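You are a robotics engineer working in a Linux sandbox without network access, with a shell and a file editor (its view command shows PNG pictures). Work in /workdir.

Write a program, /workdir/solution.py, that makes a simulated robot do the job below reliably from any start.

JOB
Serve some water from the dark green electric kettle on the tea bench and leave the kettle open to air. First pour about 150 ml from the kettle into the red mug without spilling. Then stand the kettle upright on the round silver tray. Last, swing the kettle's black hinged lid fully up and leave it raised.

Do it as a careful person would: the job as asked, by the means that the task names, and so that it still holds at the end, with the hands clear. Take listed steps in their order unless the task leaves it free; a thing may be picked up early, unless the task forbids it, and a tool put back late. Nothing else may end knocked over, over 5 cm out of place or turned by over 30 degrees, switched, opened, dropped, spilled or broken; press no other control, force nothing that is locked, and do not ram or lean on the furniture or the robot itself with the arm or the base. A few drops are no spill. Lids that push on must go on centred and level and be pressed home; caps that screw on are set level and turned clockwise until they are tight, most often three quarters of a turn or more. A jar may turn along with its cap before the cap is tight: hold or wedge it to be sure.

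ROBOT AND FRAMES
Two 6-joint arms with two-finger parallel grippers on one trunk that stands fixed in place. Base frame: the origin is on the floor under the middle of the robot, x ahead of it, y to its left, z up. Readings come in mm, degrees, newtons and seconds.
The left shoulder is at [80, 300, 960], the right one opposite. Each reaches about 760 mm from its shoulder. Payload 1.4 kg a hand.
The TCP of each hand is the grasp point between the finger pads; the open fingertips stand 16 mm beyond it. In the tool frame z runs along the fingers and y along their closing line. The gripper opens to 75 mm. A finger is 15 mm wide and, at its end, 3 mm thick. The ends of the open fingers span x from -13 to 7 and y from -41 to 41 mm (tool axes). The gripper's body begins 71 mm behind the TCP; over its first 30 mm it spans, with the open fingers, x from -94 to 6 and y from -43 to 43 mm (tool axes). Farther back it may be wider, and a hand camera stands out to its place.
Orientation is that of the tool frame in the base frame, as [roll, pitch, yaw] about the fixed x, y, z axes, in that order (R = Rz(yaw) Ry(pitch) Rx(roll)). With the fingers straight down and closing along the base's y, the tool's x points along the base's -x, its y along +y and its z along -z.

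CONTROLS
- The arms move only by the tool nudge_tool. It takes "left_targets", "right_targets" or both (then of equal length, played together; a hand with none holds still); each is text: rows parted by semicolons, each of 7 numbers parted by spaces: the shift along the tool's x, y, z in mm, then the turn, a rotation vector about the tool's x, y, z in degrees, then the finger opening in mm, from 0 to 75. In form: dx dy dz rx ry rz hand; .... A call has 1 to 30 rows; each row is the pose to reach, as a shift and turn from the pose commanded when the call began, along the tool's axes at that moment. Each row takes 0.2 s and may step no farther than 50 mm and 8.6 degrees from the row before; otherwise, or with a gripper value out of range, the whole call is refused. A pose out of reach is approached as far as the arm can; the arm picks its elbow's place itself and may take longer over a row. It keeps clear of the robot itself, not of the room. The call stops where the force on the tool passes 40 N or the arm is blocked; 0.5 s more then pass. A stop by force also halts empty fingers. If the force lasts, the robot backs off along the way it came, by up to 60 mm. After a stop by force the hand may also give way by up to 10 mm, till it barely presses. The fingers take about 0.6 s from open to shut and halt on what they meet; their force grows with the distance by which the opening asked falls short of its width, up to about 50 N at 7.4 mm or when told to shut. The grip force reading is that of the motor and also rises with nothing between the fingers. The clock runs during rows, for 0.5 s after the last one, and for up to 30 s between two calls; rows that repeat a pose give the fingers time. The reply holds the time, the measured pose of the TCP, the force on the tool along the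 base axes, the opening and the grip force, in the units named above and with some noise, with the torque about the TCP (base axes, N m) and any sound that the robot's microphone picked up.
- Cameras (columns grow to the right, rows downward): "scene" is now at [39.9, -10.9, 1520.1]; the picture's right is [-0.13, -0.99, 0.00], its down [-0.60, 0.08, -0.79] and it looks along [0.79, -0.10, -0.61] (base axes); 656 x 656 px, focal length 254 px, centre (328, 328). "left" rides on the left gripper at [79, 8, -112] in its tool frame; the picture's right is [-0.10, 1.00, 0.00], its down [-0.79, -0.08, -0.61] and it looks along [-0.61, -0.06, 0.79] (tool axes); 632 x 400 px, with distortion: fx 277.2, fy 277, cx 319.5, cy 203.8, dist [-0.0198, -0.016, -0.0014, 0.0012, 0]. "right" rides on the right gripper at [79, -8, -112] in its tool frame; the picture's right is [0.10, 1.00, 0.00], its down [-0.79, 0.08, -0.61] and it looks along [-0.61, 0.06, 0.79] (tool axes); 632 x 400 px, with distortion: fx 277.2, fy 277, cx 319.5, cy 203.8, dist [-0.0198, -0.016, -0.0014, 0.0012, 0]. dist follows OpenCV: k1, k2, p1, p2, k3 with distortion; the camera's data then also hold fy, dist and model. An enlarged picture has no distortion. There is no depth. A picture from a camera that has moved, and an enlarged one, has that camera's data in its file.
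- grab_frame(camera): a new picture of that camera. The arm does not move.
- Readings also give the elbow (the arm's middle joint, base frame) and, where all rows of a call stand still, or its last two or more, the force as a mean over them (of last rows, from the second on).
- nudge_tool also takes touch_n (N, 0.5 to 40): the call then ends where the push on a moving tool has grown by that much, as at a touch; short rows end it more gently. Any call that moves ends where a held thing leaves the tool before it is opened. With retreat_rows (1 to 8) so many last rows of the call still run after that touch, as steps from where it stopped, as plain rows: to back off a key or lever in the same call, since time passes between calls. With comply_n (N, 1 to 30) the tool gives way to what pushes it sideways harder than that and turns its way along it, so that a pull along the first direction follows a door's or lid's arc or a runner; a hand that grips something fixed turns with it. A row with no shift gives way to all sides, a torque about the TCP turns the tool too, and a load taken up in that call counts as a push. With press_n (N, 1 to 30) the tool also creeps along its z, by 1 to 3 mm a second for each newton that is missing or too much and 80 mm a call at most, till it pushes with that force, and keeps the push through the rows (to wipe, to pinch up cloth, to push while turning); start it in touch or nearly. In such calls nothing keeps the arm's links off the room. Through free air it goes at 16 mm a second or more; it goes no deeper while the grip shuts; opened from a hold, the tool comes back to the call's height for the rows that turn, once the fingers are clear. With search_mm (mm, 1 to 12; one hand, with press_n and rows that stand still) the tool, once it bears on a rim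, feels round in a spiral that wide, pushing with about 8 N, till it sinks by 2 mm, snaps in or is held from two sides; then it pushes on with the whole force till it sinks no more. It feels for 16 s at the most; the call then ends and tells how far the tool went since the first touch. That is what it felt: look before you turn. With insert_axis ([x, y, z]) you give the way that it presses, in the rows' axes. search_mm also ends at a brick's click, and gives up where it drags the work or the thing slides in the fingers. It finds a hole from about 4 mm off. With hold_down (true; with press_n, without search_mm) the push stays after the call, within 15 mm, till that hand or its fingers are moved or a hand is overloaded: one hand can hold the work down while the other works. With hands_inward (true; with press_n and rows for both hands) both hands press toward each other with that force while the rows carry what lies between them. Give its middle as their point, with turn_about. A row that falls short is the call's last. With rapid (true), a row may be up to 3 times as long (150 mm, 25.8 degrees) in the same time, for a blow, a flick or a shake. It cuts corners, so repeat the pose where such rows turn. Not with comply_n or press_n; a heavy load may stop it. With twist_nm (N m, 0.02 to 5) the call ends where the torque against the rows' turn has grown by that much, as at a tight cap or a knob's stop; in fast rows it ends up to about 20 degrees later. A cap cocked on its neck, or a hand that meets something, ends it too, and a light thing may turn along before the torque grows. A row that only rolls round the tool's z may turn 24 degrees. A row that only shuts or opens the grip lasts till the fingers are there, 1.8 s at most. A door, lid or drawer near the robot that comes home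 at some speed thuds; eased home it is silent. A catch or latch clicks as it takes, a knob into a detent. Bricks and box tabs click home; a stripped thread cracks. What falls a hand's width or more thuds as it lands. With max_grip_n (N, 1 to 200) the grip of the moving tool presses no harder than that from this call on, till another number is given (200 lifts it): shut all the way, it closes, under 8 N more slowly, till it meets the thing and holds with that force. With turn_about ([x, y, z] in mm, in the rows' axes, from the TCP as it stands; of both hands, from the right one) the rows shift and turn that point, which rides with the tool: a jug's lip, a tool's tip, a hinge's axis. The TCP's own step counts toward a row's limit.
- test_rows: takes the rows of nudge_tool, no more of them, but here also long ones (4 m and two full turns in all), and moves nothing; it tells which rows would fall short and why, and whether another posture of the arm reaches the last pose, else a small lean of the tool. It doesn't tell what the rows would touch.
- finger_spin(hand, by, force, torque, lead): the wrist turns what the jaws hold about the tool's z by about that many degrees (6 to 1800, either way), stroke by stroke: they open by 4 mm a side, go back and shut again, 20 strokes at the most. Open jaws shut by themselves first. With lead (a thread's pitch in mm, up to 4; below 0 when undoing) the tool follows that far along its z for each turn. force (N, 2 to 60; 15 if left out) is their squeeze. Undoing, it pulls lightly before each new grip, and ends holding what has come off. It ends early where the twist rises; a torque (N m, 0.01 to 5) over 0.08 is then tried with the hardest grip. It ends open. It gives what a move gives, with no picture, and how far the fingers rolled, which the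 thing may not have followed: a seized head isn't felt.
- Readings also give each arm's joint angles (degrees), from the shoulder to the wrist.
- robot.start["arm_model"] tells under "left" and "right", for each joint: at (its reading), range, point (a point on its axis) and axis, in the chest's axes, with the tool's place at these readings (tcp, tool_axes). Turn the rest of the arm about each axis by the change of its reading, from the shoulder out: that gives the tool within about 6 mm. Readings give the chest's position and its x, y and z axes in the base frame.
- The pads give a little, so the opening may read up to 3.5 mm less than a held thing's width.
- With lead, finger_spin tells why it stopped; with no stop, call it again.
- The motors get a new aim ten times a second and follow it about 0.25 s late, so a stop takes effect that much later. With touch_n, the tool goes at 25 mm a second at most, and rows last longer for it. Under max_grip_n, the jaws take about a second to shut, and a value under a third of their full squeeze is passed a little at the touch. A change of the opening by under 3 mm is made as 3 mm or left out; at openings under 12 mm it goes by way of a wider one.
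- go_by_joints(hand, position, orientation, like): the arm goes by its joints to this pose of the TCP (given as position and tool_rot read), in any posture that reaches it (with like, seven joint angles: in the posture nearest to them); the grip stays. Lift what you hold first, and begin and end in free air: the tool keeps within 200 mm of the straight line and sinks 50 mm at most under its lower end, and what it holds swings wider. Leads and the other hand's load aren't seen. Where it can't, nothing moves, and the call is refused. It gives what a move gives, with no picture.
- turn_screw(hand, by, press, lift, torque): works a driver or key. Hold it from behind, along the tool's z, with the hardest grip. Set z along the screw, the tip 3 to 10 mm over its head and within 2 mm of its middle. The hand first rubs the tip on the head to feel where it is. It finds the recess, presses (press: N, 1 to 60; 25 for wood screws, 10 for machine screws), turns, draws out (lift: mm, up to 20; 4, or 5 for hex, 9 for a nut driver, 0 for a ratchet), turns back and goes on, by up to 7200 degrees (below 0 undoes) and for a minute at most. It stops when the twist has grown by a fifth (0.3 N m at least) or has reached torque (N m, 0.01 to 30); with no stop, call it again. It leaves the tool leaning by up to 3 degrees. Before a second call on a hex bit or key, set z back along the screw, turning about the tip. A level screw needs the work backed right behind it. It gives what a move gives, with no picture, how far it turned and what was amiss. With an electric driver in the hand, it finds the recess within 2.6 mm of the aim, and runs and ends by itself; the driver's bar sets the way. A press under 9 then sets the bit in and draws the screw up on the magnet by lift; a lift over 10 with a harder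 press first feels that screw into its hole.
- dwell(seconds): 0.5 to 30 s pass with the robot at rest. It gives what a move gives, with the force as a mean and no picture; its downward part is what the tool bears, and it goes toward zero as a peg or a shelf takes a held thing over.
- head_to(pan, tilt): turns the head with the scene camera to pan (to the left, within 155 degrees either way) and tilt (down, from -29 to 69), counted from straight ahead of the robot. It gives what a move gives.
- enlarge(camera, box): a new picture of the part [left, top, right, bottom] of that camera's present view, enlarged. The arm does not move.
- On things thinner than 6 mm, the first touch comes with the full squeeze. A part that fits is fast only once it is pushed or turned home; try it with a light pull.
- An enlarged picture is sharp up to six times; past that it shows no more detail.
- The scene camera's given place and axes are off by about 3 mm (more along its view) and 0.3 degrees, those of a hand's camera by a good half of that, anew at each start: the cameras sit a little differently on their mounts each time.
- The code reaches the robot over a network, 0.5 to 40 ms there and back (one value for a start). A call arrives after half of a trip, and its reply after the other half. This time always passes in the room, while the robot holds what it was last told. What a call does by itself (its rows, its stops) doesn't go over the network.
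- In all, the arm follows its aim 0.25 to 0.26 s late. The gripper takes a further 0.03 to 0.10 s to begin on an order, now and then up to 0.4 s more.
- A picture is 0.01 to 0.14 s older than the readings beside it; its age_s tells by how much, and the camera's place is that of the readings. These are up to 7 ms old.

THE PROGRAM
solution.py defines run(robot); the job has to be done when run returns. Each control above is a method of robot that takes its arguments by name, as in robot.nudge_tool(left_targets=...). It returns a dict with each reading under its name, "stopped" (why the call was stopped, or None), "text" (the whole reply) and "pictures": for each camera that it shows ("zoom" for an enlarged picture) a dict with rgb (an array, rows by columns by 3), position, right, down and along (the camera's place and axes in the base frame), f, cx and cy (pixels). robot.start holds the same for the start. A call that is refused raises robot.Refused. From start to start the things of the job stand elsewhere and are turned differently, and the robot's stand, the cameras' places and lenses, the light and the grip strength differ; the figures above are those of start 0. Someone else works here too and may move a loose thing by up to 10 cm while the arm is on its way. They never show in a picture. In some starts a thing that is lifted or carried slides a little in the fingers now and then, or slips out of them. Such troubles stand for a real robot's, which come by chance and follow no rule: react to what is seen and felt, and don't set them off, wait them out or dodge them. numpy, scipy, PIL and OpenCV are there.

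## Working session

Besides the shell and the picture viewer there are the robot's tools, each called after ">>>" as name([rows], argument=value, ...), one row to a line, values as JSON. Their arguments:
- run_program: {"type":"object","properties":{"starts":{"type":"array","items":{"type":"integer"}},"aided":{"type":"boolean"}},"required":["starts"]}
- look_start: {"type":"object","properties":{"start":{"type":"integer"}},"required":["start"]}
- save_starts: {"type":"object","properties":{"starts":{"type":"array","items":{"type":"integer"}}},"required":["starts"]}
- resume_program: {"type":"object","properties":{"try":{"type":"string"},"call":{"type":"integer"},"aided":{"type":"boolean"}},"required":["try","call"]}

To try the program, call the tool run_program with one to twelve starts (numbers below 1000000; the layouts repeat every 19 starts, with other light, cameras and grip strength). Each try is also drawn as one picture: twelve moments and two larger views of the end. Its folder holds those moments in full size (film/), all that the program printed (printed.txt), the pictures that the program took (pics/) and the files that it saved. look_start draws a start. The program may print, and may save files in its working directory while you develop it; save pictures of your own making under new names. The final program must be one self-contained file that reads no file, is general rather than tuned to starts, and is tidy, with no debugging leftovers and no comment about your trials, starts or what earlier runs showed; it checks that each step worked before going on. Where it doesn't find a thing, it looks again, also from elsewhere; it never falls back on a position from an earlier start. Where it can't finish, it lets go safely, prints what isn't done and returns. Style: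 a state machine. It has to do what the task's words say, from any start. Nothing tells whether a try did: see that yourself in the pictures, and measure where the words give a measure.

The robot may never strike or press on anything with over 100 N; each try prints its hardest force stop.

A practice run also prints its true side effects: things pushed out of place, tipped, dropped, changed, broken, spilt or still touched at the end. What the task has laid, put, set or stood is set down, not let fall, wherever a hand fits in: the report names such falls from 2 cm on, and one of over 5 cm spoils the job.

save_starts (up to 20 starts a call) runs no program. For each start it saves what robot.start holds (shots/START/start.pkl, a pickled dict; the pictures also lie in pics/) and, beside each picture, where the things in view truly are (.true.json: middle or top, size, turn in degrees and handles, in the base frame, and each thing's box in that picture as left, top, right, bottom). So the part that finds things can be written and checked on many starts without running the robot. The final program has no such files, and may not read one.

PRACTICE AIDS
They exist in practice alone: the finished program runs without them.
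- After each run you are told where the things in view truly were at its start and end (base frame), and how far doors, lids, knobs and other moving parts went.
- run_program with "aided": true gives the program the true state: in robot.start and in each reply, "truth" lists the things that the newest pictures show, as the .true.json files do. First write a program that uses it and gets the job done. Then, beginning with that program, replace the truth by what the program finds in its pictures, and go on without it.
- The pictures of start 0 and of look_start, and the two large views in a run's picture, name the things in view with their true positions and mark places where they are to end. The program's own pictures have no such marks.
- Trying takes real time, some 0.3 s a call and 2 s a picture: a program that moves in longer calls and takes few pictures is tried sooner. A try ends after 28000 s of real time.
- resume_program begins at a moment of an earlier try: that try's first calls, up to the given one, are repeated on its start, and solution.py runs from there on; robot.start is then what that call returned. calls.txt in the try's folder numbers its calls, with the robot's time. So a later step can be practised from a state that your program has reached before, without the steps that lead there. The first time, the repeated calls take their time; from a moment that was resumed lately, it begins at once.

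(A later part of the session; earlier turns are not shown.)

```bash
cd /workdir; ls; wc -l src/*; cat src/g_job.py
```

```text
__pycache__
build.sh
dev
geo.py
lg
mont.py
pics
resume.sh
runs
shots
solution.py
src
src_028
start0
  191 src/a_math.py
  149 src/c_vision.py
  201 src/d_things.py
  201 src/e_arm.py
  203 src/f_plan.py
  310 src/g_job.py
   58 src/x_truth.py
  161 src/y_dev.py
 1474 total

# ---------------------------------------------------------------- the job

SERVING, ML_PER_DEGREE = 150.0, 21.0
OPENING = 52.0


class Job:
    """A state machine. Each state does one step, checks it, and returns the next state."""

    def __init__(self, robot):
        self.robot = robot
        self.left, self.right = self.arms = Arm(robot, "left"), Arm(robot, "right")
        self.head, self.layout = Head(robot, self.arms), Layout()
        self.engaged = {}           # the arms whose fingers are at the kettle, and how deep
        self.held = None            # the kettle's pose in the right tool's frame, while it is carried
        self.tipping = None         # the kettle's tilt, while it stands before the mug
        self.wrist = CARRY_WRIST
        self.water, self.served, self.lid_tries, self.troubles, self.rounds = 0.0, False, 0, 0, 0

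    def run(self):
        state = self.prepare
        while state:
            try:
                state = state()
            except (Trouble, self.robot.Refused) as trouble:
                print("Trouble in %s: %s" % (state.__name__, trouble))
                self.troubles += 1
                state = self.recover if self.troubles < 9 else None
        print("\n".join("Not done: " + step for step in self.steps_left()) or "Done: about %.0f ml poured." % self.water)

    def steps_left(self):
        layout = self.layout
        known = layout.kettle is not None and layout.tray is not None
        steps = {"pouring the water into the mug": self.served, "standing the kettle on the tray": known and layout.on_tray(),
                 "raising the lid": layout.lid > LID_OPEN - 7}
        return [step for step, done in steps.items() if not done]

    # ------------------------------------------------------------ states

    def prepare(self):
        for arm in self.arms:
            arm.follow(list(np.linspace(arm.goal, arm.rest, 30)[1:]), Arm.FREE)
        return self.survey

    def survey(self):
        layout = self.layout
        kettle = mug = tray = None
        for pan, tilt in ((0, 45), (22, 40), (-22, 40), (0, 58)):
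            self.robot.head_to(pan=pan, tilt=tilt)
            self.head.wide()
            kettle = self.find_kettle() if kettle is None else kettle
            mug = self.find_mug() if mug is None else mug
            tray = self.find_tray() if tray is None else tray
            if kettle is not None and mug is not None and tray is not None:
                break
        else:
            raise Trouble("the kettle, the mug and the tray are not all to be seen")
        layout.kettle, layout.mug, layout.tray = kettle, mug, tray
        layout.edge = layout.edge or front_edge(self.head.whole, [kettle[:3, 3], mug, tray])
        self.rounds += 1
        if not self.steps_left() or self.rounds > 16 or self.troubles > 5:
            return None
        if self.served and layout.on_tray():
            return self.open_lid
        return self.take if layout.can_take(self.right.links, kettle) else self.turn

    def turn(self):
        """Slides the kettle round on the bench so that the right hand can take it."""
        arm, grip, path = self.layout.turning(self.arms)
        self.grasp(arm, grip)
        self.slide(arm, grip, path)
        self.let_go(arm)
        self.park(arm)
        return self.survey

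    def take(self):
        right, layout = self.right, self.layout
        self.grasp(right, CARRY_GRIP, SINK)
        self.slide(right, CARRY_GRIP, layout.slide_to(carried(right.links, np.zeros(3), layout.lifting_spot(right.links))))
        self.held = inv(CARRY_GRIP)
        right.line(shift(z=LIFT) @ right.target, Arm.LOADED, np.r_[WEIGHT * UP, 0, 0, 0])
        right.settle(5)
        self.check_load()
        return self.place if self.served else self.carry

    def carry(self):
        """Brings the kettle, tilted but not yet pouring, above the place from which it pours."""
        right, layout = self.right, self.layout
        self.mug_moved()
        self.wrist = layout.pouring_wrist(right.links, self.spout())
        right.trace(layout.route(right.links, right.target, self.tipped(layout.mug, FIRST_TILT)), Arm.LOADED)
        right.settle(5)
        return self.aim

    def aim(self):
        """Sets the left camera where it sees into the mug, and lines it up by the mug."""
        left, right, layout = self.left, self.right, self.layout
        tools = [right.target] + [self.tipped(layout.mug, tilt) for tilt in (FIRST_TILT, 75, 100)]
        others = np.vstack([right.links.balls(right.joints_for(T), right.width) for T in tools])
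        viewpoint = layout.viewpoint(left, [T @ self.held for T in tools[1:]], np.vstack([others, self.kettle_balls()]))
        left.travel(viewpoint, layout.clearance(right.balls(), self.kettle_balls()), 0.0)
        left.settle()
        if self.mug_moved():
            self.park(left)
            return self.carry
        mug, mouth = shift(*layout.mug), shift(z=MUG_HEIGHT)
        view = left.look(right.balls())
        reds = sorted(patches(view, RED, BENCH + 45, 1500, 14000), key=lambda place: np.linalg.norm(place - layout.mug))
        view = left.look(right.balls(), (reds + [layout.mug])[0], 130)
        seen = self.mug_in(view, [shift(*place[:2], BENCH) for place in reds[:1]] + around(mug, 30))
        left.correct(seen @ mouth, mug @ mouth, 10.0)
        left.follow([viewpoint], Arm.GENTLE)
        return self.pour

    def pour(self):
        """Tilts in steps that cannot overfill the mug, keeping the spout over it, till the mug holds the serving."""
        left, right, layout = self.left, self.right, self.layout
        mug, in_hand, place = shift(*layout.mug), self.held, layout.mug
        self.tipping = FIRST_TILT
        right.line(self.tipped(place, self.tipping), Arm.LOADED)
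        right.settle(3)
        for _ in range(120):
            mouth = apply(mug, MUG_HEIGHT * UP)
            view = left.look(right.balls(), (mouth + apply(right.pose @ in_hand, [-20, 0, 160])) / 2, 160)
            mug = self.mug_in(view, around(mug, 25))
            kettle = best_fit(view, kettle_model, around(right.pose @ in_hand, 25), spread(10, 3, SPOUT))
            if kettle is None:
                raise Trouble("the kettle is not seen over the mug")
            in_hand = inv(right.pose) @ kettle
            view.balls = np.vstack([view.balls, placed(kettle, KETTLE_BALLS[2:4])])
            least, most = water_in(view, mug)
            self.water = max(self.water, least)
            if self.water > SERVING - 6 or self.tipping >= LAST_TILT:
                break
            wanted = apply(right.target @ self.held, SPOUT) - place - MUG_HEIGHT * UP
            miss = wanted - (apply(kettle, SPOUT) - apply(mug, MUG_HEIGHT * UP))
            place = place + 0.8 * miss
            step = max(min(8, 60 - self.tipping), np.clip(0.75 * (SERVING - most) / ML_PER_DEGREE, 0.3, 2))
            self.tip(place, self.tipping + step * (np.linalg.norm(miss) < 9))
            if self.tipping > 60:
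                right.read(self.robot.dwell(seconds=2.5))
        self.served = self.water > SERVING - 20
        self.tip(place, FIRST_TILT)
        self.tipping = None
        self.park(left)
        return self.place

    def place(self):
        right, layout = self.right, self.layout
        self.head.wide()
        tray = self.find_tray()
        layout.tray = layout.tray if tray is None else tray
        right.trace(layout.route(right.links, right.target, carried(right.links, np.zeros(3), layout.tray + LIFT * UP) @ CARRY_GRIP), Arm.LOADED)
        right.settle(5)
        self.check_load()
        self.set_down(layout.tray + 4 * UP)
        self.park(right)
        return self.survey

    def open_lid(self):
        left, right, layout = self.left, self.right, self.layout
        score, hold, knob = layout.opening(self.arms, layout.kettle)
        if score < 0:
            raise Trouble("the hands cannot get at the lid")
        self.lid_tries += 1
        self.grasp(right, hold, SINK)
        self.grasp(left, lid_pose(layout.lid) @ knob)
        return self.unlatch

    def unlatch(self):
        raise SystemExit

    def recover(self):
        raise SystemExit

    # ------------------------------------------------------------ looking

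    def find_kettle(self):
        for place in patches(self.head.whole, GREEN, BENCH + 85, 3000, 60000)[:3]:
            view = self.head.close(place + 40 * UP, 240)
            kettle = kettle_near(view, place, (0.0, LID_OPEN) if self.lid_tries else (0.0,))
            if kettle is None:
                continue
            if self.lid_tries:
                self.layout.lid = lid_angle(view, kettle)
            if self.layout.kettle is None:
                self.head.rise += BENCH - kettle[2, 3]
                self.head.whole.frame[2, 3] += BENCH - kettle[2, 3]
                kettle[2, 3] = BENCH
            return standing(kettle[:3, 3], bearing(kettle[:, 0]))

    def find_mug(self):
        for place in patches(self.head.whole, RED, BENCH + 45, 1500, 14000)[:4]:
            view = self.head.close(place, 130, self.kettle_balls())
            mug = best_fit(view, mug_model, around(shift(*place[:2], BENCH), 15), spread([20, 20, 6], [0.3, 0.3, 0.01]))
            if mug is not None:
                return np.r_[mug[:2, 3], BENCH]

    def find_tray(self):
        for place in round_places(self.head.whole):
            view = self.head.close(place, 170, self.kettle_balls())
            tray = best_fit(view, tray_model, [shift(*place[:2], BENCH)], spread([12, 12, 1], [0.3, 0.3, 0.01]))
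            if tray is not None:
                return np.r_[tray[:2, 3], BENCH]

    def mug_moved(self):
        self.head.wide()
        before, now = self.layout.mug, self.find_mug()
        if now is not None and np.linalg.norm(now - before) > 12:
            self.layout.mug = now
        return self.layout.mug is not before

    def mug_in(self, view, guesses):
        mug = best_fit(view, mug_model, guesses, spread(20, [2, 2, 0.01], MUG_HEIGHT * UP))
        if mug is None:
            raise Trouble("the left camera does not see the mug")
        return mug

    def kettle_balls(self):
        if self.held is not None:
            return placed(self.right.pose @ self.held, KETTLE_BALLS)
        return NOTHING if self.layout.kettle is None else self.layout.kettle_balls()

    def check_load(self):
        """Sees that the kettle hangs in the hand, and how."""
        believed = self.right.pose @ self.held
        view = self.head.close(apply(believed, 110 * UP), 200)
        kettle = best_fit(view, kettle_model, around(believed, 15), spread(10, 4, BAR))
        if kettle is None or self.right.width < 12:
            raise Trouble("the kettle is not seen in the hand")
        self.held = inv(self.right.pose) @ kettle
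        self.right.centre = apply(self.held, MASS_CENTRE)

    # ------------------------------------------------------------ handling

    def other(self, arm):
        return self.right if arm is self.left else self.left

    def spout(self):
        """Where the spout is, in the frame of a kettle held just as planned."""
        return apply(CARRY_GRIP @ self.held, SPOUT)

    def tipped(self, mug, tilt):
        return pouring(self.right.links, self.spout(), mug, tilt, self.wrist) @ CARRY_GRIP

    def tip(self, mug, tilt):
        tilts = np.linspace(self.tipping, tilt, int(abs(tilt - self.tipping) / 2) + 2)[1:]
        self.right.trace([self.tipped(mug, t) for t in tilts], Arm.CREEP if tilt >= self.tipping else Arm.LOADED,
                         np.r_[(WEIGHT - self.water / 100) * UP, 0, 0, 0])
        self.tipping = tilt

    def grasp(self, arm, grip, sink=0.0):
        """Takes the kettle by the grip, lining the hand up by its camera on the way."""
        layout, others = self.layout, self.other(arm).balls()
        K, model = layout.kettle, partial(kettle_model, lid=layout.lid)
        arm.travel(arm.joints_for(backed(K @ grip, FAR, sink)), layout.clearance(layout.kettle_balls(), others), OPENING)
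        self.engaged[arm] = sink
        for distance, scatter, limit in ((FAR, 15, 45), (NEAR, 5, 15)):
            arm.line(backed(K @ grip, distance, sink), Arm.GENTLE)
            arm.settle()
            seen = best_fit(arm.look(others), model, around(K, scatter), spread(scatter, 1 + scatter / 8, BAR))
            if seen is None or gap(K @ grip, seen @ grip)[0] > limit:
                raise Trouble("the kettle is not where it was")
            arm.correct(seen @ grip, K @ grip)
        arm.line(backed(K @ grip, 0, sink), Arm.GENTLE)
        arm.settle()
        if sink:
            arm.fingers(31.0)
            arm.line(K @ grip, Arm.GENTLE)
            arm.settle(3, 1)
        arm.fingers(0.0)
        if not 14 < arm.width < 32:
            raise Trouble("the %s hand holds %.0f mm" % (arm.side, arm.width))
        arm.relax()

    def slide(self, arm, grip, path):
        """Slides the kettle over the bench, bearing a part of its weight."""
        arm.centre = apply(inv(grip), MASS_CENTRE)
        share = min(0.75, 70 / max(sag(arm.links, arm.joints_for(K @ grip), inv(grip)) for K in path))
        arm.bear(np.r_[share * WEIGHT * UP, 0, 0, 0])
        arm.trace([K @ grip for K in path], Arm.LOADED)
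        self.layout.kettle = standing(np.r_[(arm.pose @ inv(grip))[:2, 3], BENCH], bearing((arm.pose @ inv(grip))[:, 0]))

    def set_down(self, place):
        right = self.right
        K = self.layout.landing(self.arms, place, right.pose, self.held)
        right.line(shift(z=30) @ K @ inv(self.held), Arm.LOADED)
        right.settle(4)
        self.check_load()
        K = self.layout.landing(self.arms, place, right.pose, self.held)
        right.line(K @ inv(self.held), Arm.CREEP)
        right.trim = np.zeros(6)
        right.bear(np.zeros(6))
        self.layout.kettle, self.held = standing(place, bearing(K[:, 0])), None
        self.let_go(right)

    def let_go(self, arm):
        if arm.grip < arm.width:
            arm.relax()
        arm.fingers(max(arm.grip, 36.0))
        T, sink = arm.target, self.engaged.pop(arm)
        arm.trace([backed(T, distance, sink) for distance in np.linspace(0, FAR, 10)], Arm.GENTLE)

    def park(self, arm):
        arm.travel(arm.rest, self.layout.clearance(self.kettle_balls(), self.other(arm).balls()), arm.grip)


def run(robot):
    Job(robot).run()
```

```bash
cd /workdir; cat src/e_arm.py src/f_plan.py
```

```text
# ---------------------------------------------------------------- arms and cameras

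class Trouble(Exception):
    """A step did not go as planned."""


def enlarged(robot, camera, whole, point=None, radius=0.0):
    """A new undistorted picture of all that the view shows, or of a ball in it."""
    box = np.r_[0, 0, whole.size]
    if point is not None:
        middle, half = whole.project(point), radius * whole.f / max(50.0, apply(inv(whole.frame), point)[2])
        box = np.clip(np.r_[middle - half, middle + half], 0, np.tile(whole.size, 2))
        if min(box[2:] - box[:2]) < 16:
            raise Trouble("the %s camera does not face the work" % camera)
    return robot.enlarge(camera=camera, box=[int(v) for v in box])["pictures"]["zoom"]


def nudge(robot, plans, **options):
    """Plays each arm's rows of commanded poses."""
    reply = robot.nudge_tool(**{arm.side + "_targets": arm.targets(rows) for arm, rows in plans.items()}, **options)
    stop = reply["stopped"] or next((str(reply[key]) for key in reply if "out of reach" in key), None)
    for arm, rows in plans.items():
        arm.read(reply)
        arm.command = rows[-1]
        if stop:
            arm.command, arm.goal, arm.trim, arm.load = arm.reading, arm.joints, np.zeros(6), np.zeros(6)
    if stop:
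        raise Trouble(stop)


class Arm:
    """One soft arm. It aims past its goal by what its load, its friction and its misread joints take away."""

    FREE, GENTLE, LOADED, CREEP = (42.0, 7.5), (14.0, 4.0), (14.0, 3.0), (5.0, 1.5)     # mm and degrees a row

    def __init__(self, robot, side):
        self.robot, self.side, self.links = robot, side, Linkage(side)
        self.bias, self.trim = np.zeros(6), np.zeros(6)
        self.load, self.centre = np.zeros(6), np.zeros(3)       # force and couple exerted, and the point of the force
        self.grip = 75.0
        self.read(robot.start)
        self.command, self.goal = self.reading, self.joints
        self.lens = View(robot.start["pictures"][side], NOTHING)
        self.mount = inv(self.reading) @ self.lens.frame
        self.rest = np.array([50 * self.links.sign, -55, 135, 20, 0, 0])

    def read(self, reply):
        key = self.side + "_"
        self.reading = pose(Rotation.from_euler("xyz", reply[key + "tool_rot"], degrees=True).as_matrix(), reply[key + "position"])
        self.angles = self.links.from_reading(reply[key + "joint angles"])
        self.width = reply[key + "grip_width"]

    @property
    def joints(self):
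        return self.angles - self.bias

    @property
    def pose(self):
        return self.links.tool(self.joints)

    @property
    def target(self):
        return self.links.tool(self.goal)

    def balls(self):
        return self.links.balls(self.joints, self.width)

    def look(self, others, point=None, radius=0.0):
        self.lens.frame = self.pose @ self.mount
        view = View(enlarged(self.robot, self.side, self.lens, point, radius),
                    np.vstack([self.balls()[:-len(Linkage.CAMERA)], others]))
        view.frame = self.pose @ inv(self.reading) @ view.frame
        return view

    def correct(self, seen, true, turn=1.0):
        """Takes note that what its camera saw at one pose truly has another; the seen turn is unsure by so many degrees."""
        joints, thing = self.joints, inv(self.pose) @ seen

        def misfit(change):
            D = inv(true) @ self.links.tool(joints + change) @ thing
            return np.r_[D[:3, 3] / 0.3, rotvec(D[:3, :3]) / turn, change / [1.5, 1.5, 1.5, 3, 3, 3]]

        change = least_squares(misfit, np.zeros(6)).x
        self.bias, self.goal = self.bias - change, self.goal + change

    def joints_for(self, T):
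        q = self.links.solve(T)
        if self.links.margin(q) < 0:
            raise Trouble("a pose is out of the %s arm's reach" % self.side)
        return q

    def aim(self, q, load):
        q = q + self.bias + self.trim + self.links.offset(q, load[:3], self.centre, load[3:])
        return self.links.tool(np.clip(q, Linkage.LOW, Linkage.HIGH))

    def targets(self, rows):
        steps = [inv(self.command) @ T for T in rows]
        return "; ".join(" ".join("%.3f" % v for v in (*D[:3, 3], *rotvec(D[:3, :3]), self.grip)) for D in steps)

    def follow(self, path, pace, load=None):
        """Runs through the joint path at the pace, easing in and out, while the load changes to the one given."""
        load = self.load if load is None else np.asarray(load, float)
        commands = [self.command] + [self.aim(q, self.load + (load - self.load) * (i + 1) / len(path)) for i, q in enumerate(path)]
        steps = [max(far / pace[0], angle / pace[1], 1e-6) for far, angle in map(gap, commands[:-1], commands[1:])]
        marks = np.concatenate([[0.0], np.cumsum(steps)])
        calls = math.ceil(marks[-1] / 27)
        for call in range(calls):
            length = marks[-1] / calls
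            n = math.ceil(length) + (3 if length > 1.5 else 0)
            speed = np.minimum(np.minimum(np.arange(1, n + 1), np.arange(n, 0, -1)), 4.0)
            rows = []
            for at in length * (call + np.cumsum(speed) / speed.sum()):
                i = min(max(int(np.searchsorted(marks, at)), 1), len(steps))
                rows.append(blend(commands[i - 1], commands[i], min(1.0, (at - marks[i - 1]) / steps[i - 1])))
            nudge(self.robot, {self: rows})
        self.goal, self.load = path[-1], load

    def trace(self, poses, pace, load=None):
        self.follow([self.joints_for(T) for T in poses], pace, load)

    def line(self, T, pace, load=None):
        self.trace(between(self.target, T, 10.0, 2.0), pace, load)

    def bear(self, load):
        self.follow([self.goal] * 8, self.GENTLE, load)

    def settle(self, within=2.0, tries=3):
        """Trims the aim till the joints agree with the goal."""
        for _ in range(tries):
            far, angle = gap(self.pose, self.target)
            if far < within and angle < within / 2:
                return
            self.trim += 0.7 * np.clip(self.goal - self.joints, -4, 4)
            self.follow([self.goal], self.GENTLE)

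    def relax(self):
        """Stops pushing: the place where the tool has got to becomes the goal."""
        self.trim = np.zeros(6)
        self.follow([self.joints], self.GENTLE, np.zeros(6))

    def fingers(self, opening):
        self.grip = opening
        nudge(self.robot, {self: [self.command] * 4})

    def travel(self, goal, clearance, opening):
        """Goes to the joints by a way that keeps clear; clearance tells the gap that a set of balls leaves."""
        start = self.goal

        def gap_at(q):
            return clearance(self.links.balls(q, max(opening, self.width)))

        def leg(a, b):
            return list(np.linspace(a, b, int(np.abs(b - a).max() / 2.5) + 2)[1:])

        ends = [(q, gap_at(q) - 3) for q in (start, goal)]

        def free(a, b):
            return all(gap_at(q) > min(35, *(there + 0.5 * np.abs(q - end).max() for end, there in ends)) for q in leg(a, b))

        def stops():
            if free(start, goal):
                return []
            random = np.random.default_rng(2)
            vias = start + random.uniform(size=(400, 1)) * (goal - start) + random.normal(0, 25, (400, 6)) * random.uniform(0.2, 1.4, (400, 1))
            first, last = [], []
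            for via in sorted(vias, key=lambda q: np.linalg.norm(q - start) + np.linalg.norm(q - goal)):
                if self.links.margin(via) < 8 or gap_at(via) < 35:
                    continue
                out, home = free(start, via), free(via, goal)
                if out and home:
                    return [via]
                for pair in [[via, q] for q in last if out] + [[q, via] for q in first if home]:
                    if free(*pair):
                        return pair
                first, last = first + [via] * out, last + [via] * home
            raise Trouble("the %s arm finds no free way" % self.side)

        corners = [start, *stops(), goal]
        self.grip, self.trim = opening, np.zeros(6)
        for a, b in zip(corners, corners[1:]):
            self.follow(leg(a, b), self.FREE)


class Head:
    """The scene camera, with its height set right by things that stand on the bench."""

    def __init__(self, robot, arms):
        self.robot, self.arms, self.rise, self.whole = robot, arms, 0.0, None

    def view(self, picture, others=NOTHING):
        view = View(picture, np.vstack([arm.balls() for arm in self.arms] + [others]))
        view.frame[2, 3] += self.rise
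        return view

    def wide(self):
        self.whole = self.view(self.robot.grab_frame(camera="scene")["pictures"]["scene"])
        return self.whole

    def close(self, point, radius, others=NOTHING):
        return self.view(enlarged(self.robot, "scene", self.whole, point, radius), others)

# ---------------------------------------------------------------- planning

def handle_grip(angle, pitch, depth=7.0, lower=0.0):
    """The tool on the handle, in the kettle's frame; at angle 0 the fingers point at the kettle's middle."""
    return pose(hand_axes(180 + angle, pitch), BAR - lower * UP) @ shift(z=depth)


def knob_grip(pitch):
    """The tool on the lid's knob, with the fingers along the hinge."""
    return pose(hand_axes(90, pitch), KNOB - 3 * UP) @ shift(z=0.5 * pitch - 1)


NEAR, FAR = 48.0, 88.0      # how far before a grip the hand stops to look
SINK = 22.0                 # how much farther the narrowed fingers go for a deep hold on the handle


def backed(T, distance=FAR, sink=0.0):
    """The tool drawn back from T, and up once the fingers are clear."""
    return shift(z=np.interp(distance, [0, NEAR, FAR], [0, 4, 30])) @ T @ shift(z=-distance - sink)


# The fingers take the handle from the side, so that pouring is a roll of the hand. With the wrist bent far
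# aside, the kettle hangs close to the forearm and weighs least on the soft joints.
CARRY_GRIP, CARRY_WRIST = handle_grip(-90, 0, 12 + SINK), -80.0
WEIGHT, MASS_CENTRE, LIFT = 10.5, np.array([5.0, 0, 75]), 48.0
FIRST_TILT, LAST_TILT = 52.0, 104.0


def carried(links, point, place, tilt=0.0, wrist=CARRY_WRIST):
    """The carried kettle's pose with its point at the place, its spout tilted down, and the wrist bent as given."""
    R = rot([0, 1, 0], -tilt)
    T = pose(R, -R @ point) @ CARRY_GRIP
    yaw = wrist - bearing(T[:3, 2])
    aside = -(rot(UP, yaw) @ apply(T, [-links.OFFSET, 0, -links.HAND]))[1]
    way = place - links.base
    R = rot(UP, yaw + bearing(way) - math.degrees(math.asin(np.clip(aside / math.hypot(way[0], way[1]), -1, 1)))) @ R
    return pose(R, place - R @ point)


def pouring(links, spout, mug, tilt, wrist):
    """The kettle's pose at this tilt, with its spout over the mug and its foot off the bench."""
    over = mug + max(MUG_HEIGHT + 21, SPOUT[2] * math.cos(math.radians(tilt)) + LIFT) * UP
    backward = heading(bearing(carried(links, spout, over, tilt, wrist)[:, 1]) - 90)
    return carried(links, spout, over + np.interp(tilt, [35, 62], [50, 18]) * backward, tilt, wrist)


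def sag(links, q, held):
    """How far the command must lead the tool to bear the kettle, which has the pose held in the tool's frame."""
    lead = links.offset(q, WEIGHT * UP, apply(held, MASS_CENTRE))
    return gap(links.tool(q), links.tool(q + lead))[0]


class Layout:
    """Where the things stand, and the plans that follow from it."""

    def __init__(self):
        self.kettle = self.mug = self.tray = self.edge = None
        self.lid = 0.0

    def depth(self, points):
        """How far behind the bench's front edge."""
        return points @ self.edge[0] - self.edge[1]

    def kettle_balls(self):
        lid = placed(lid_pose(self.lid), np.array([[0, 0, 200, 62.0]])) if self.lid > 4 else NOTHING
        return placed(self.kettle, np.vstack([KETTLE_BALLS, lid]))

    def on_tray(self):
        return np.linalg.norm((self.kettle[:3, 3] - self.tray)[:2]) < 35 and lean(self.kettle) < 4

    def clearance(self, *others):
        """A function for the gap that balls leave to the others, the mug, the tray, the bench and all that stands at its back."""
        rim = ring(TRAY_RADIUS - 14, TRAY_HEIGHT - 20)[::6] + self.tray
        things = np.vstack([*others, [*self.mug + 50 * UP, 72], np.column_stack([rim, np.full(len(rim), 20.0)])])

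        def gap_left(balls):
            above, depth = balls[:, 2] - balls[:, 3] - BENCH, self.depth(balls[:, :3]) + balls[:, 3]
            return min(room(balls, things), above.min() + 10, np.maximum(above - 250, 280 - depth).min(), (450 - depth).min())

        return gap_left

    def ease(self, links, poses, *others):
        """How freely an arm takes all these poses: the least of its joint margins and of its gaps, a degree for 1.5 mm."""
        joints = [links.solve(T) for T in poses]
        least = min(map(links.margin, joints))
        if least < 0:
            return least
        gap_left = self.clearance(*others)
        return min(least, min(gap_left(links.balls(q, 54)) for q in joints) / 1.5)

    def lifting_spot(self, links):
        """A free place near the kettle where the arm can bear it."""
        here = self.kettle[:3, 3]
        steps = np.stack(np.meshgrid(*[np.arange(-240.0, 241, 10)] * 2, [0.0]), -1).reshape(-1, 3)
        ways = here + np.linspace(0, 1, 8)[:, None, None] * steps
        fits = (self.depth(ways[-1]) > min(82, self.depth(here) - 1)) & (self.depth(ways[-1]) < max(self.depth(here), 130) + 1)
        for thing in (self.tray, self.mug):
            fits &= (np.linalg.norm(ways - thing, axis=2) > min(230, np.linalg.norm(here - thing) - 1)).all(0)
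        reach = np.linalg.norm(ways[-1] - links.base, axis=1)
        cost = np.maximum(reach - 570, 0) + np.maximum(470 - reach, 0) + 0.3 * np.linalg.norm(steps, axis=1)
        return ways[-1][np.argmin(np.where(fits, cost, np.inf))]

    def slide_to(self, goal):
        """The kettle's poses on the bench from here to the goal, with the handle passing on the robot's side."""
        here, a, b = self.kettle[:3, 3], bearing(self.kettle[:, 0]) % 360, bearing(goal[:, 0]) % 360
        n = int(max(abs(b - a) / 4, np.linalg.norm(goal[:3, 3] - here) / 12)) + 2
        return [standing(here + s * (goal[:3, 3] - here), a + s * (b - a)) for s in np.linspace(0, 1, n)]

    def can_take(self, links, K):
        T = K @ CARRY_GRIP
        return self.ease(links, [T, backed(T, FAR, SINK)]) > 4 and -74 < links.solve(T)[4] < 30 and links.margin(links.solve(T)) > 8

    def turning(self, arms):
        """The arm, grip and slide that bring the kettle farthest toward where the right arm can take it."""
        right = arms[1].links
        path = self.slide_to(carried(right, np.zeros(3), self.lifting_spot(right), wrist=-56))
        options = []
        for arm, angle, pitch in itertools.product(arms, range(-90, 91, 15), (12, 24)):
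            grip = handle_grip(angle, pitch)
            least = self.ease(arm.links, [backed(path[0] @ grip)])
            for n, K in enumerate(path):
                T = K @ grip
                least = min(least, self.ease(arm.links, [T]), 105 - abs(wrap(bearing(T[:, 2]) - bearing(self.edge[0]))))
                if least < 6:
                    break
                ease = min(least, self.ease(arm.links, [backed(T)]))
                if n > 0 and ease >= 6:
                    score = 100 * n / (len(path) - 1) + 30 * self.can_take(right, K) + min(ease, 25) - pitch / 3 - abs(angle) / 30
                    options.append((score, arm, grip, path[:n + 1]))
        if not options:
            raise Trouble("neither hand can get at the kettle's handle")
        return max(options, key=lambda option: option[0])[1:]

    def route(self, links, A, B):
        """Tool poses that carry the kettle from A to above B: low, but over the mug's height wherever that is near."""
        poses = []
        for T in links.arc(A, B):
            foot = apply(T @ inv(CARRY_GRIP), ring(BODY[0, 0], 0))
            need = np.interp(np.linalg.norm((foot - self.mug)[:, :2], axis=1).min(), [170, 270], [MUG_HEIGHT + 20, LIFT])
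            poses.append(shift(z=max(0.0, BENCH + need - foot[:, 2].min())) @ T)
        return between(A, poses[0]) + poses[1:]

    def opening(self, arms, K):
        """The best score, with its grips, for the right hand to hold the kettle at K while the left one lifts the lid."""
        left, right = (arm.links for arm in arms)
        options = []
        for angle, pitch in itertools.product(range(-75, -29, 15), (8, 0, -5)):
            hold, knob = handle_grip(angle, 12, 12 + SINK, 20), knob_grip(pitch)
            ease = self.ease(right, [K @ hold, backed(K @ hold, FAR, SINK)])
            if ease > 0:
                poses = [K @ lid_pose(a) @ knob for a in (0, 30, 60, LID_OPEN + 12)]
                ease = min(ease, self.ease(left, poses[2:] + [backed(poses[-1])]),
                           self.ease(left, poses[:2] + [backed(poses[0])], right.balls(right.solve(K @ hold), 22)))
                options.append((min(ease, 12) + pitch / 4 - angle / 6 - 50 * (ease < 3), hold, knob))
        return max(options, key=lambda option: option[0], default=(-99, None, None))

    def landing(self, arms, place, hand, held):
        """The kettle's pose on the place: as upright as the wrist can hold it, and turned so that its lid can be opened."""
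        links, now = arms[1].links, hand @ held
        options = []
        for yaw in range(-175, -89, 5):
            upright = standing(place, yaw)
            opening = max(-20, self.opening(arms, upright)[0])
            for share in (1.0, 0.7, 0.4, 0.0):
                K = blend(standing(place, yaw - bearing(now[:, 0])) @ pose(now[:3, :3], np.zeros(3)), upright, share)
                K = shift(z=BODY[0, 0] * math.sin(math.radians(lean(K)))) @ K
                T = K @ inv(held)
                ease = self.ease(links, [T, shift(z=LIFT) @ T, backed(T, NEAR, SINK), backed(T, FAR, SINK)])
                if ease > 0:
                    options.append((opening - 2 * lean(K) + 3 * min(ease, 6) - max(0, sag(links, links.solve(T), held) - 85), K))
        if not options:
            raise Trouble("the right arm cannot stand the kettle there")
        return max(options, key=lambda option: option[0])[1]

    def pouring_wrist(self, links, spout):
        """The wrist's bend for pouring: the most that reaches all tilts."""
        def margin(wrist):
            return min(8, *(links.margin(links.solve(pouring(links, spout, self.mug, tilt, wrist) @ CARRY_GRIP))
                            for tilt in (FIRST_TILT, 70, LAST_TILT)))

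        return max(range(-72, -19, 6), key=margin)

    def viewpoint(self, arm, kettles, others):
        """Joints from which the arm's camera looks steeply into the mug and sees the kettles' tops well beside its own fingers."""
        links, mouth = arm.links, self.mug + MUG_HEIGHT * UP
        wanted = np.vstack([ring(44, 0)[::15] + mouth] + [apply(K, [SPOUT, KNOB]) for K in kettles])
        gap_left = self.clearance(others, *(placed(K, KETTLE_BALLS) for K in kettles))

        def misfit(q):
            camera, balls = links.tool(q) @ arm.mount, links.balls(q, 0)
            eye, local = camera[:3, 3], apply(inv(camera), wanted)
            slope = math.degrees(math.asin(unit(eye - mouth)[2]))
            outside = np.maximum(np.abs(local[:, :2] / np.maximum(local[:, 2:], 1)) - [0.88, 0.52], 0).ravel()
            return np.r_[max(0, 54 - slope) / 3, 30 * outside, max(0, 45 - gap_left(balls)) / 2,
                         np.maximum(16 - sight_gaps(eye, wanted, balls[:-len(links.CAMERA)]), 0) / 4,
                         np.maximum(10 - sight_gaps(eye, wanted[:7], others), 0) / 6]

        toward = bearing(mouth - links.base)
        bounds = links.LOW + [8, 8, 27, 8, 8, 6], links.HIGH - 6
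        results = [least_squares(misfit, [toward + 10, 40, 32, 20, aside, roll], bounds=bounds, x_scale=10, max_nfev=40)
                   for roll in (-105, -35, 35, 105) for aside in (-30, 20)]
        return min(results, key=lambda result: result.cost).x
```

```bash
cd /workdir; cat src/a_math.py src/c_vision.py
```

```text
import itertools
import math
from functools import partial

import cv2
import numpy as np
from scipy.optimize import least_squares
from scipy.spatial.distance import cdist
from scipy.spatial.transform import Rotation

# ---------------------------------------------------------------- geometry (mm, degrees, newtons)

UP = np.array([0.0, 0.0, 1.0])
NOTHING = np.zeros((0, 4))


def rot(axis, degrees):
    x, y, z = np.asarray(axis, float) / np.linalg.norm(axis)
    cross = np.array([[0, -z, y], [z, 0, -x], [-y, x, 0]])
    angle = math.radians(degrees)
    return np.eye(3) + math.sin(angle) * cross + (1 - math.cos(angle)) * cross @ cross


def rotvec(R):
    return np.degrees(Rotation.from_matrix(R).as_rotvec())


def pose(R, p):
    T = np.eye(4)
    T[:3, :3], T[:3, 3] = R, p
    return T


def shift(x=0.0, y=0.0, z=0.0):
    return pose(np.eye(3), [x, y, z])


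def inv(T):
    return pose(T[:3, :3].T, -T[:3, :3].T @ T[:3, 3])


def apply(T, points):
    return np.asarray(points, float) @ T[:3, :3].T + T[:3, 3]


def heading(degrees):
    return np.array([math.cos(math.radians(degrees)), math.sin(math.radians(degrees)), 0.0])


def bearing(v):
    return math.degrees(math.atan2(v[1], v[0]))


def wrap(degrees):
    return (degrees + 180.0) % 360.0 - 180.0


def standing(p, yaw):
    return pose(rot(UP, yaw), p)


def lean(T):
    return math.degrees(math.acos(min(1.0, max(-1.0, T[2, 2]))))


def blend(A, B, s):
    turn = Rotation.from_matrix(A[:3, :3].T @ B[:3, :3]).as_rotvec()
    return pose(A[:3, :3] @ Rotation.from_rotvec(turn * s).as_matrix(), A[:3, 3] * (1 - s) + B[:3, 3] * s)


def gap(A, B):
    cosine = (np.trace(A[:3, :3].T @ B[:3, :3]) - 1) / 2
    return np.linalg.norm(A[:3, 3] - B[:3, 3]), math.degrees(math.acos(min(1.0, max(-1.0, cosine))))


def between(A, B, step=15.0, turn=4.0):
    """Poses from just after A up to B."""
    far, angle = gap(A, B)
    n = max(1, math.ceil(far / step), math.ceil(angle / turn))
    return [blend(A, B, (i + 1) / n) for i in range(n)]


def placed(T, balls):
    """Balls, as rows of centre and radius, moved by T."""
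    return np.column_stack([apply(T, balls[:, :3]), balls[:, 3]])


def room(A, B):
    """The least gap between two sets of balls."""
    return (cdist(A[:, :3], B[:, :3]) - A[:, 3:] - B[:, 3]).min()


def sight_gaps(eye, points, balls):
    """The gap that each point's line of sight leaves to the nearest ball."""
    sight, centres = points - eye, balls[:, :3] - eye
    s = np.clip(sight @ centres.T / (sight ** 2).sum(1, keepdims=True), 0, 1)
    return (np.linalg.norm(s[..., None] * sight[:, None] - centres, axis=2) - balls[:, 3]).min(1, initial=np.inf)


def hand_axes(yaw, pitch):
    """Tool axes with the fingers along the heading yaw, pitched down, and closing horizontally."""
    return rot(UP, yaw) @ rot([0, 1, 0], pitch + 90)


class Linkage:
    """One arm's kinematics. Joints: bearing, shoulder, elbow, wrist pitch, wrist yaw, roll."""

    ROOT, UPPER, FORE, BEND, LINK, HAND, OFFSET = 20.0, 264.0, 252.3, 13.76, 74.0, 166.3, 44.0
    LOW = np.array([-148.0, -88, 2, -88, -88, -118])
    HIGH = np.array([148.0, 118, 175, 88, 88, 118])
    STIFFNESS = np.array([80.0, 80, 80, 10, 10, 10])      # N m per radian
    FINGER = np.array([[0.0, 1, 10, 9], [-4, 4, -5, 13], [-9, 8, -23, 18], [-14, 12, -43, 24], [-55, 0, -52, 32]])
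    PALM = np.array([[-15.0, 40, -74, 26], [-15, -40, -74, 26], [-18, 0, -82, 38], [-62, 0, -85, 48],
                     [-44, 0, -130, 42], [-44, 0, -172, 42], [-85, 0, -166, 42]])
    CAMERA = np.array([[42.0, 0, -110, 22], [74, 0, -118, 24], [97, 0, -127, 19]])

    def __init__(self, side):
        self.sign = 1.0 if side == "left" else -1.0
        self.base = np.array([60.0, 300.0 * self.sign, 960.0])

    def from_reading(self, a):
        return np.array([-self.sign * a[0], a[1], a[3], a[4], self.sign * (a[5] - 90), -self.sign * a[6]])

    def chain(self, q):
        """A point on each joint's axis, each axis, and the tool's pose."""
        out, left = heading(q[0]), heading(q[0] + 90)

        def along(a):
            return out * math.sin(math.radians(a)) + UP * math.cos(math.radians(a))

        shoulder = self.base + self.ROOT * out
        elbow = shoulder + self.UPPER * along(q[1])
        fore = elbow + self.FORE * along(q[1] + q[2] - self.BEND)
        link, under = along(q[1] + q[2] + q[3]), along(q[1] + q[2] + q[3] + 90)
        wrist = fore + self.LINK * link
        c, s = math.cos(math.radians(q[4])), math.sin(math.radians(q[4]))
        z, side = c * link + s * left, c * left - s * link
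        c, s = math.cos(math.radians(q[5])), math.sin(math.radians(q[5]))
        x, y = c * under + s * side, c * side - s * under
        tool = pose(np.column_stack([x, y, z]), wrist + self.HAND * z + self.OFFSET * x)
        return np.array([self.base, shoulder, elbow, fore, wrist, wrist]), np.array([UP, left, left, left, -under, z]), tool

    def tool(self, q):
        return self.chain(q)[2]

    def solve(self, T):
        """The joints for a tool pose, or None where it is too far."""
        x, z = T[:3, 0], T[:3, 2]
        w = T[:3, 3] - self.HAND * z - self.OFFSET * x - self.base
        out, left = heading(bearing(w)), heading(bearing(w) + 90)
        sine = max(-1.0, min(1.0, z @ left))
        a = math.atan2(z @ out, z[2])
        if a < -math.pi / 2:
            a += 2 * math.pi
        link, under = out * math.sin(a) + UP * math.cos(a), out * math.cos(a) - UP * math.sin(a)
        side = math.sqrt(1 - sine * sine) * left - sine * link
        r, h = w @ out - self.ROOT - self.LINK * math.sin(a), w[2] - self.LINK * math.cos(a)
        c = (r * r + h * h - self.UPPER ** 2 - self.FORE ** 2) / (2 * self.UPPER * self.FORE)
        if abs(c) > 1:
            return None
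        e = math.acos(c)
        shoulder = math.degrees(math.atan2(r, h) - math.atan2(self.FORE * math.sin(e), self.UPPER + self.FORE * c))
        elbow = math.degrees(e) + self.BEND
        return np.array([bearing(w), shoulder, elbow, math.degrees(a) - shoulder - elbow,
                         math.degrees(math.asin(sine)), math.degrees(math.atan2(x @ side, x @ under))])

    def margin(self, q):
        """Degrees left to the nearest joint limit or to the stretched elbow."""
        if q is None:
            return -99.0
        return float(min((q - self.LOW).min(), (self.HIGH - q).min(), q[2] - self.BEND - 12))

    def offset(self, q, force, point, couple=(0, 0, 0)):
        """How far beyond q the soft joints must be aimed for the tool to exert a force at a point of its own, and a couple."""
        origins, axes, tool = self.chain(q)
        torque = ((np.cross(apply(tool, point) - origins, force) / 1000 + couple) * axes).sum(1)
        return np.degrees(torque / self.STIFFNESS)

    def balls(self, q, opening):
        """The arm as balls; the camera's come last."""
        origins, _, tool = self.chain(q)
        finger = self.FINGER + [0, opening / 2, 0, 0]
        s = np.linspace(0, 1, 6)[:, None]
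        links = np.vstack([origins[1] + s[3:] * (origins[2] - origins[1]), origins[2] + s[1:] * (origins[3] - origins[2])])
        return np.vstack([np.column_stack([links, np.full(len(links), 42.0)]),
                          placed(tool, np.vstack([finger, finger * [1, -1, 1, 1], self.PALM, self.CAMERA]))])

    def arc(self, A, B):
        """Poses from A to B that swing about the arm's root and so keep the wrist's attitude."""
        a, b = (standing(self.base, self.solve(T)[0]) for T in (A, B))
        return [blend(a, b, s) @ blend(inv(a) @ A, inv(b) @ B, s) for s in np.linspace(0, 1, len(between(A, B)) + 1)[1:]]

# ---------------------------------------------------------------- fitting outlines to pictures

GREEN, RED, EDGE = range(3)     # what marks an outline: green inside it, red inside it, or any contrast


def unit(v):
    return v / (np.linalg.norm(v, axis=-1, keepdims=True) + 1e-9)


def ring(radius, z, start=0.0, end=360.0):
    a = np.radians(np.linspace(start, end, int(abs(end - start) / 4) + 2))
    return np.column_stack([radius * np.cos(a), radius * np.sin(a), np.full(len(a), float(z))])


def traced(corners, step=4.0):
    """Evenly spaced points along a chain of corners."""
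    corners = np.asarray(corners, float)
    way = np.concatenate([[0.0], np.cumsum(np.linalg.norm(np.diff(corners, axis=0), axis=1))])
    n = max(2, round(way[-1] / step))
    return np.column_stack([np.interp((np.arange(n) + 0.5) * way[-1] / n, way, c) for c in corners.T])


def outline(eye, corners, cue, inside=None, radius=0.0, step=4.0):
    """Rows of point, outward direction across the line of sight, and cue. With no inside, both flanks of a tube."""
    points = traced(corners, step)
    across = unit(np.cross(points - eye, np.gradient(points, axis=0)))
    if inside is None:
        points, across = np.vstack([points, points]), np.vstack([across, -across])
    else:
        across *= np.sign(((points - inside) * across).sum(1, keepdims=True))
    return np.column_stack([points + radius * across, across, np.full(len(points), cue)])


def flanks(eye, profile, cue):
    """The two sides of a turned body with this profile of (radius, z)."""
    r, z = traced(profile).T
    cosine = (r - np.gradient(r, z) * (z - eye[2])) / math.hypot(eye[0], eye[1])
    if np.abs(cosine).max() > 0.97:
        return np.zeros((0, 7))
    angles = [math.atan2(eye[1], eye[0]) + side * np.arccos(cosine) for side in (1, -1)]
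    return np.vstack([outline(eye, np.column_stack([r * np.cos(a), r * np.sin(a), z]), cue, UP * z.mean()) for a in angles])


def rounded(eye, centre, radii):
    """The outline of an ellipsoid."""
    sight = unit((eye - centre) / radii)
    u = unit(np.cross(sight, [0.1, 0.2, 1.0]))
    circle = ring(1, 0)
    return outline(eye, centre + radii * (circle[:, :1] * u + circle[:, 1:2] * np.cross(sight, u)), EDGE, centre, step=2.5)


def unhidden(eye, rows, solid):
    """The rows whose line of sight passes through no part of the solid."""
    points = rows[:, :3] + 1.5 * rows[:, 3:6]
    path = points[:, None] + unit(eye - points)[:, None] * np.r_[4:40:4, 40:220:9][:, None]
    return rows[~solid(path).any(1)]


def spread(shifts, turns, about=(0, 0, 0)):
    """The covariance of a pose that is unsure by these shifts along, and turns about, its own axes through a point."""
    twists = np.eye(6)
    twists[3:, :3] = np.cross(about, np.eye(3)) * math.pi / 180
    twists *= np.r_[np.broadcast_to(shifts, 3), np.broadcast_to(turns, 3)][:, None]
    return twists.T @ twists


class View:
    """A picture, its camera, and the balls (centre and radius) of what may stand in front."""

    def __init__(self, picture, balls):
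        axes = np.column_stack([picture["right"], picture["down"], picture["along"]])
        self.frame = pose(Rotation.from_matrix(axes).as_matrix(), picture["position"])
        self.f, self.centre = picture["f"], np.array([picture["cx"], picture["cy"]])
        self.size = np.array(picture["rgb"].shape[1::-1])
        self.balls = balls
        self.logs = np.log(cv2.GaussianBlur(np.asarray(picture["rgb"], np.float32), (0, 0), 0.8) + 8)
        hue = self.logs[..., 1] - self.logs[..., 0]
        hue -= np.median(np.append(hue[np.abs(hue + 0.08) < 0.2], -0.08))
        self.cues = np.dstack([np.clip((hue - 0.12) / 0.24, 0, 1), np.clip((-hue - 0.12) / 0.6, 0, 1), self.logs.mean(2)])

    def project(self, points):
        local = apply(inv(self.frame), points)
        return self.centre + self.f * local[..., :2] / np.maximum(local[..., 2:], 1.0)

    def on_level(self, pixels, z):
        """Where the pixels' rays meet the height z."""
        pixels = (np.asarray(pixels, float) - self.centre) / self.f
        rays = np.concatenate([pixels, np.ones_like(pixels[..., :1])], -1) @ self.frame[:3, :3].T
        return self.frame[:3, 3] + rays * (z - self.frame[2, 3]) / rays[..., 2:]

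    def sample(self, image, points):
        uv = self.project(points).astype(np.float32)
        return cv2.remap(image, uv[..., 0], uv[..., 1], cv2.INTER_LINEAR, borderMode=cv2.BORDER_REPLICATE)

    def shows(self, points):
        uv = self.project(points)
        return (sight_gaps(self.frame[:3, 3], points, self.balls) > 0) & ((uv > 3) & (uv < self.size - 4)).all(1)

    def edges(self, model, T, offsets):
        """The model's visible outline at the pose T, and how strongly an edge peaks at each offset across it."""
        rows = model(apply(inv(T), self.frame[:3, 3]))
        rows = rows[self.shows(apply(T, rows[:, :3]))]
        if len(rows) == 0:
            return rows, np.zeros((0, len(offsets)))
        points, across = apply(T, rows[:, :3]), rows[:, 3:6] @ T[:3, :3].T
        along = unit(np.cross(across, points - self.frame[:3, 3]))
        lines = points[:, None] + across[:, None] * offsets[:, None]
        half = max(0.7, offsets[1] - offsets[0]) * across[:, None]
        step = sum(self.sample(self.cues, lines + a * along[:, None] - half) - self.sample(self.cues, lines + a * along[:, None] + half)
                   for a in (-1.2, 0, 1.2)) / 3
        contrast = np.abs(step[..., EDGE]) + 0.4 * np.abs(step[..., GREEN]) + 0.4 * np.abs(step[..., RED])
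        cue = rows[:, 6:] if offsets[-1] > 10 else EDGE       # colour finds an outline from afar, contrast places it best
        strength = np.where(cue == GREEN, step[..., GREEN], np.where(cue == RED, step[..., RED], contrast))
        strength = cv2.GaussianBlur(np.maximum(strength, 0), (5, 1), 1.0)
        peak = (strength > np.roll(strength, 1, 1)) & (strength >= np.roll(strength, -1, 1))
        peak[:, [0, -1]] = False
        peaks = peak * strength ** 2 / (strength ** 2 + 0.15 ** 2)
        return rows, peaks / np.maximum(1.0, peaks.sum(1, keepdims=True) / max(1.5, offsets[-1] / 8))


def fit(views, model, guess, unsure, reaches=(25.0, 8.0, 3.0)):
    """The pose near the guess that lays the model's outline on the views' edges, and how many points found one of how many."""
    prior = np.linalg.inv(unsure)
    random = np.random.default_rng(1)
    twist, T, found, rows = np.zeros(6), guess, 0, []
    for reach in reaches:
        offsets = np.linspace(-reach, reach, 65 if reach > 5 else 25)
        rows, peaks = map(np.vstack, zip(*(view.edges(model, T, offsets) for view in views)))
        if len(rows) < 20:
            return guess, 0, len(rows)
        J = np.column_stack([rows[:, 3:6], np.cross(rows[:, :3], rows[:, 3:6]) * math.pi / 180])
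        JJ = (J[:, :, None] * J[:, None, :]).reshape(-1, 36)
        scatter = np.linalg.inv(prior + JJ.mean(0).reshape(6, 6) * (1.5 / reach) ** 2)
        steps = random.multivariate_normal(np.zeros(6), scatter, 80 if reach > 5 else 8, check_valid="ignore")
        steps[0] = 0
        for width in np.maximum(reach / np.array([5.0, 9.0, 16.0]), 0.6):
            kernel = np.exp(-0.5 * ((offsets[:, None] - offsets) / width) ** 2)
            masses, moments = peaks @ kernel, (peaks * offsets) @ kernel
            for _ in range(4):
                at = np.arange(len(rows)), np.clip(np.rint((steps @ J.T + reach) / (offsets[1] - offsets[0])), 0, len(offsets) - 1).astype(int)
                mass = masses[at]
                trust = 0.5 / width ** 2 / (mass + 0.2)
                normal = ((trust * mass) @ JJ).reshape(-1, 6, 6) + prior
                steps = np.linalg.solve(normal, ((trust * moments[at]) @ J - prior @ twist)[..., None])[..., 0]
        best = np.argmax(np.log(mass + 0.2).sum(1) - ((twist + steps) @ prior * (twist + steps)).sum(1))
        twist, found = twist + steps[best], int((mass[best] > 0.15).sum())
        T = T @ pose(Rotation.from_rotvec(steps[best, 3:], degrees=True).as_matrix(), steps[best, :3])
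    return T, found, len(rows)
```

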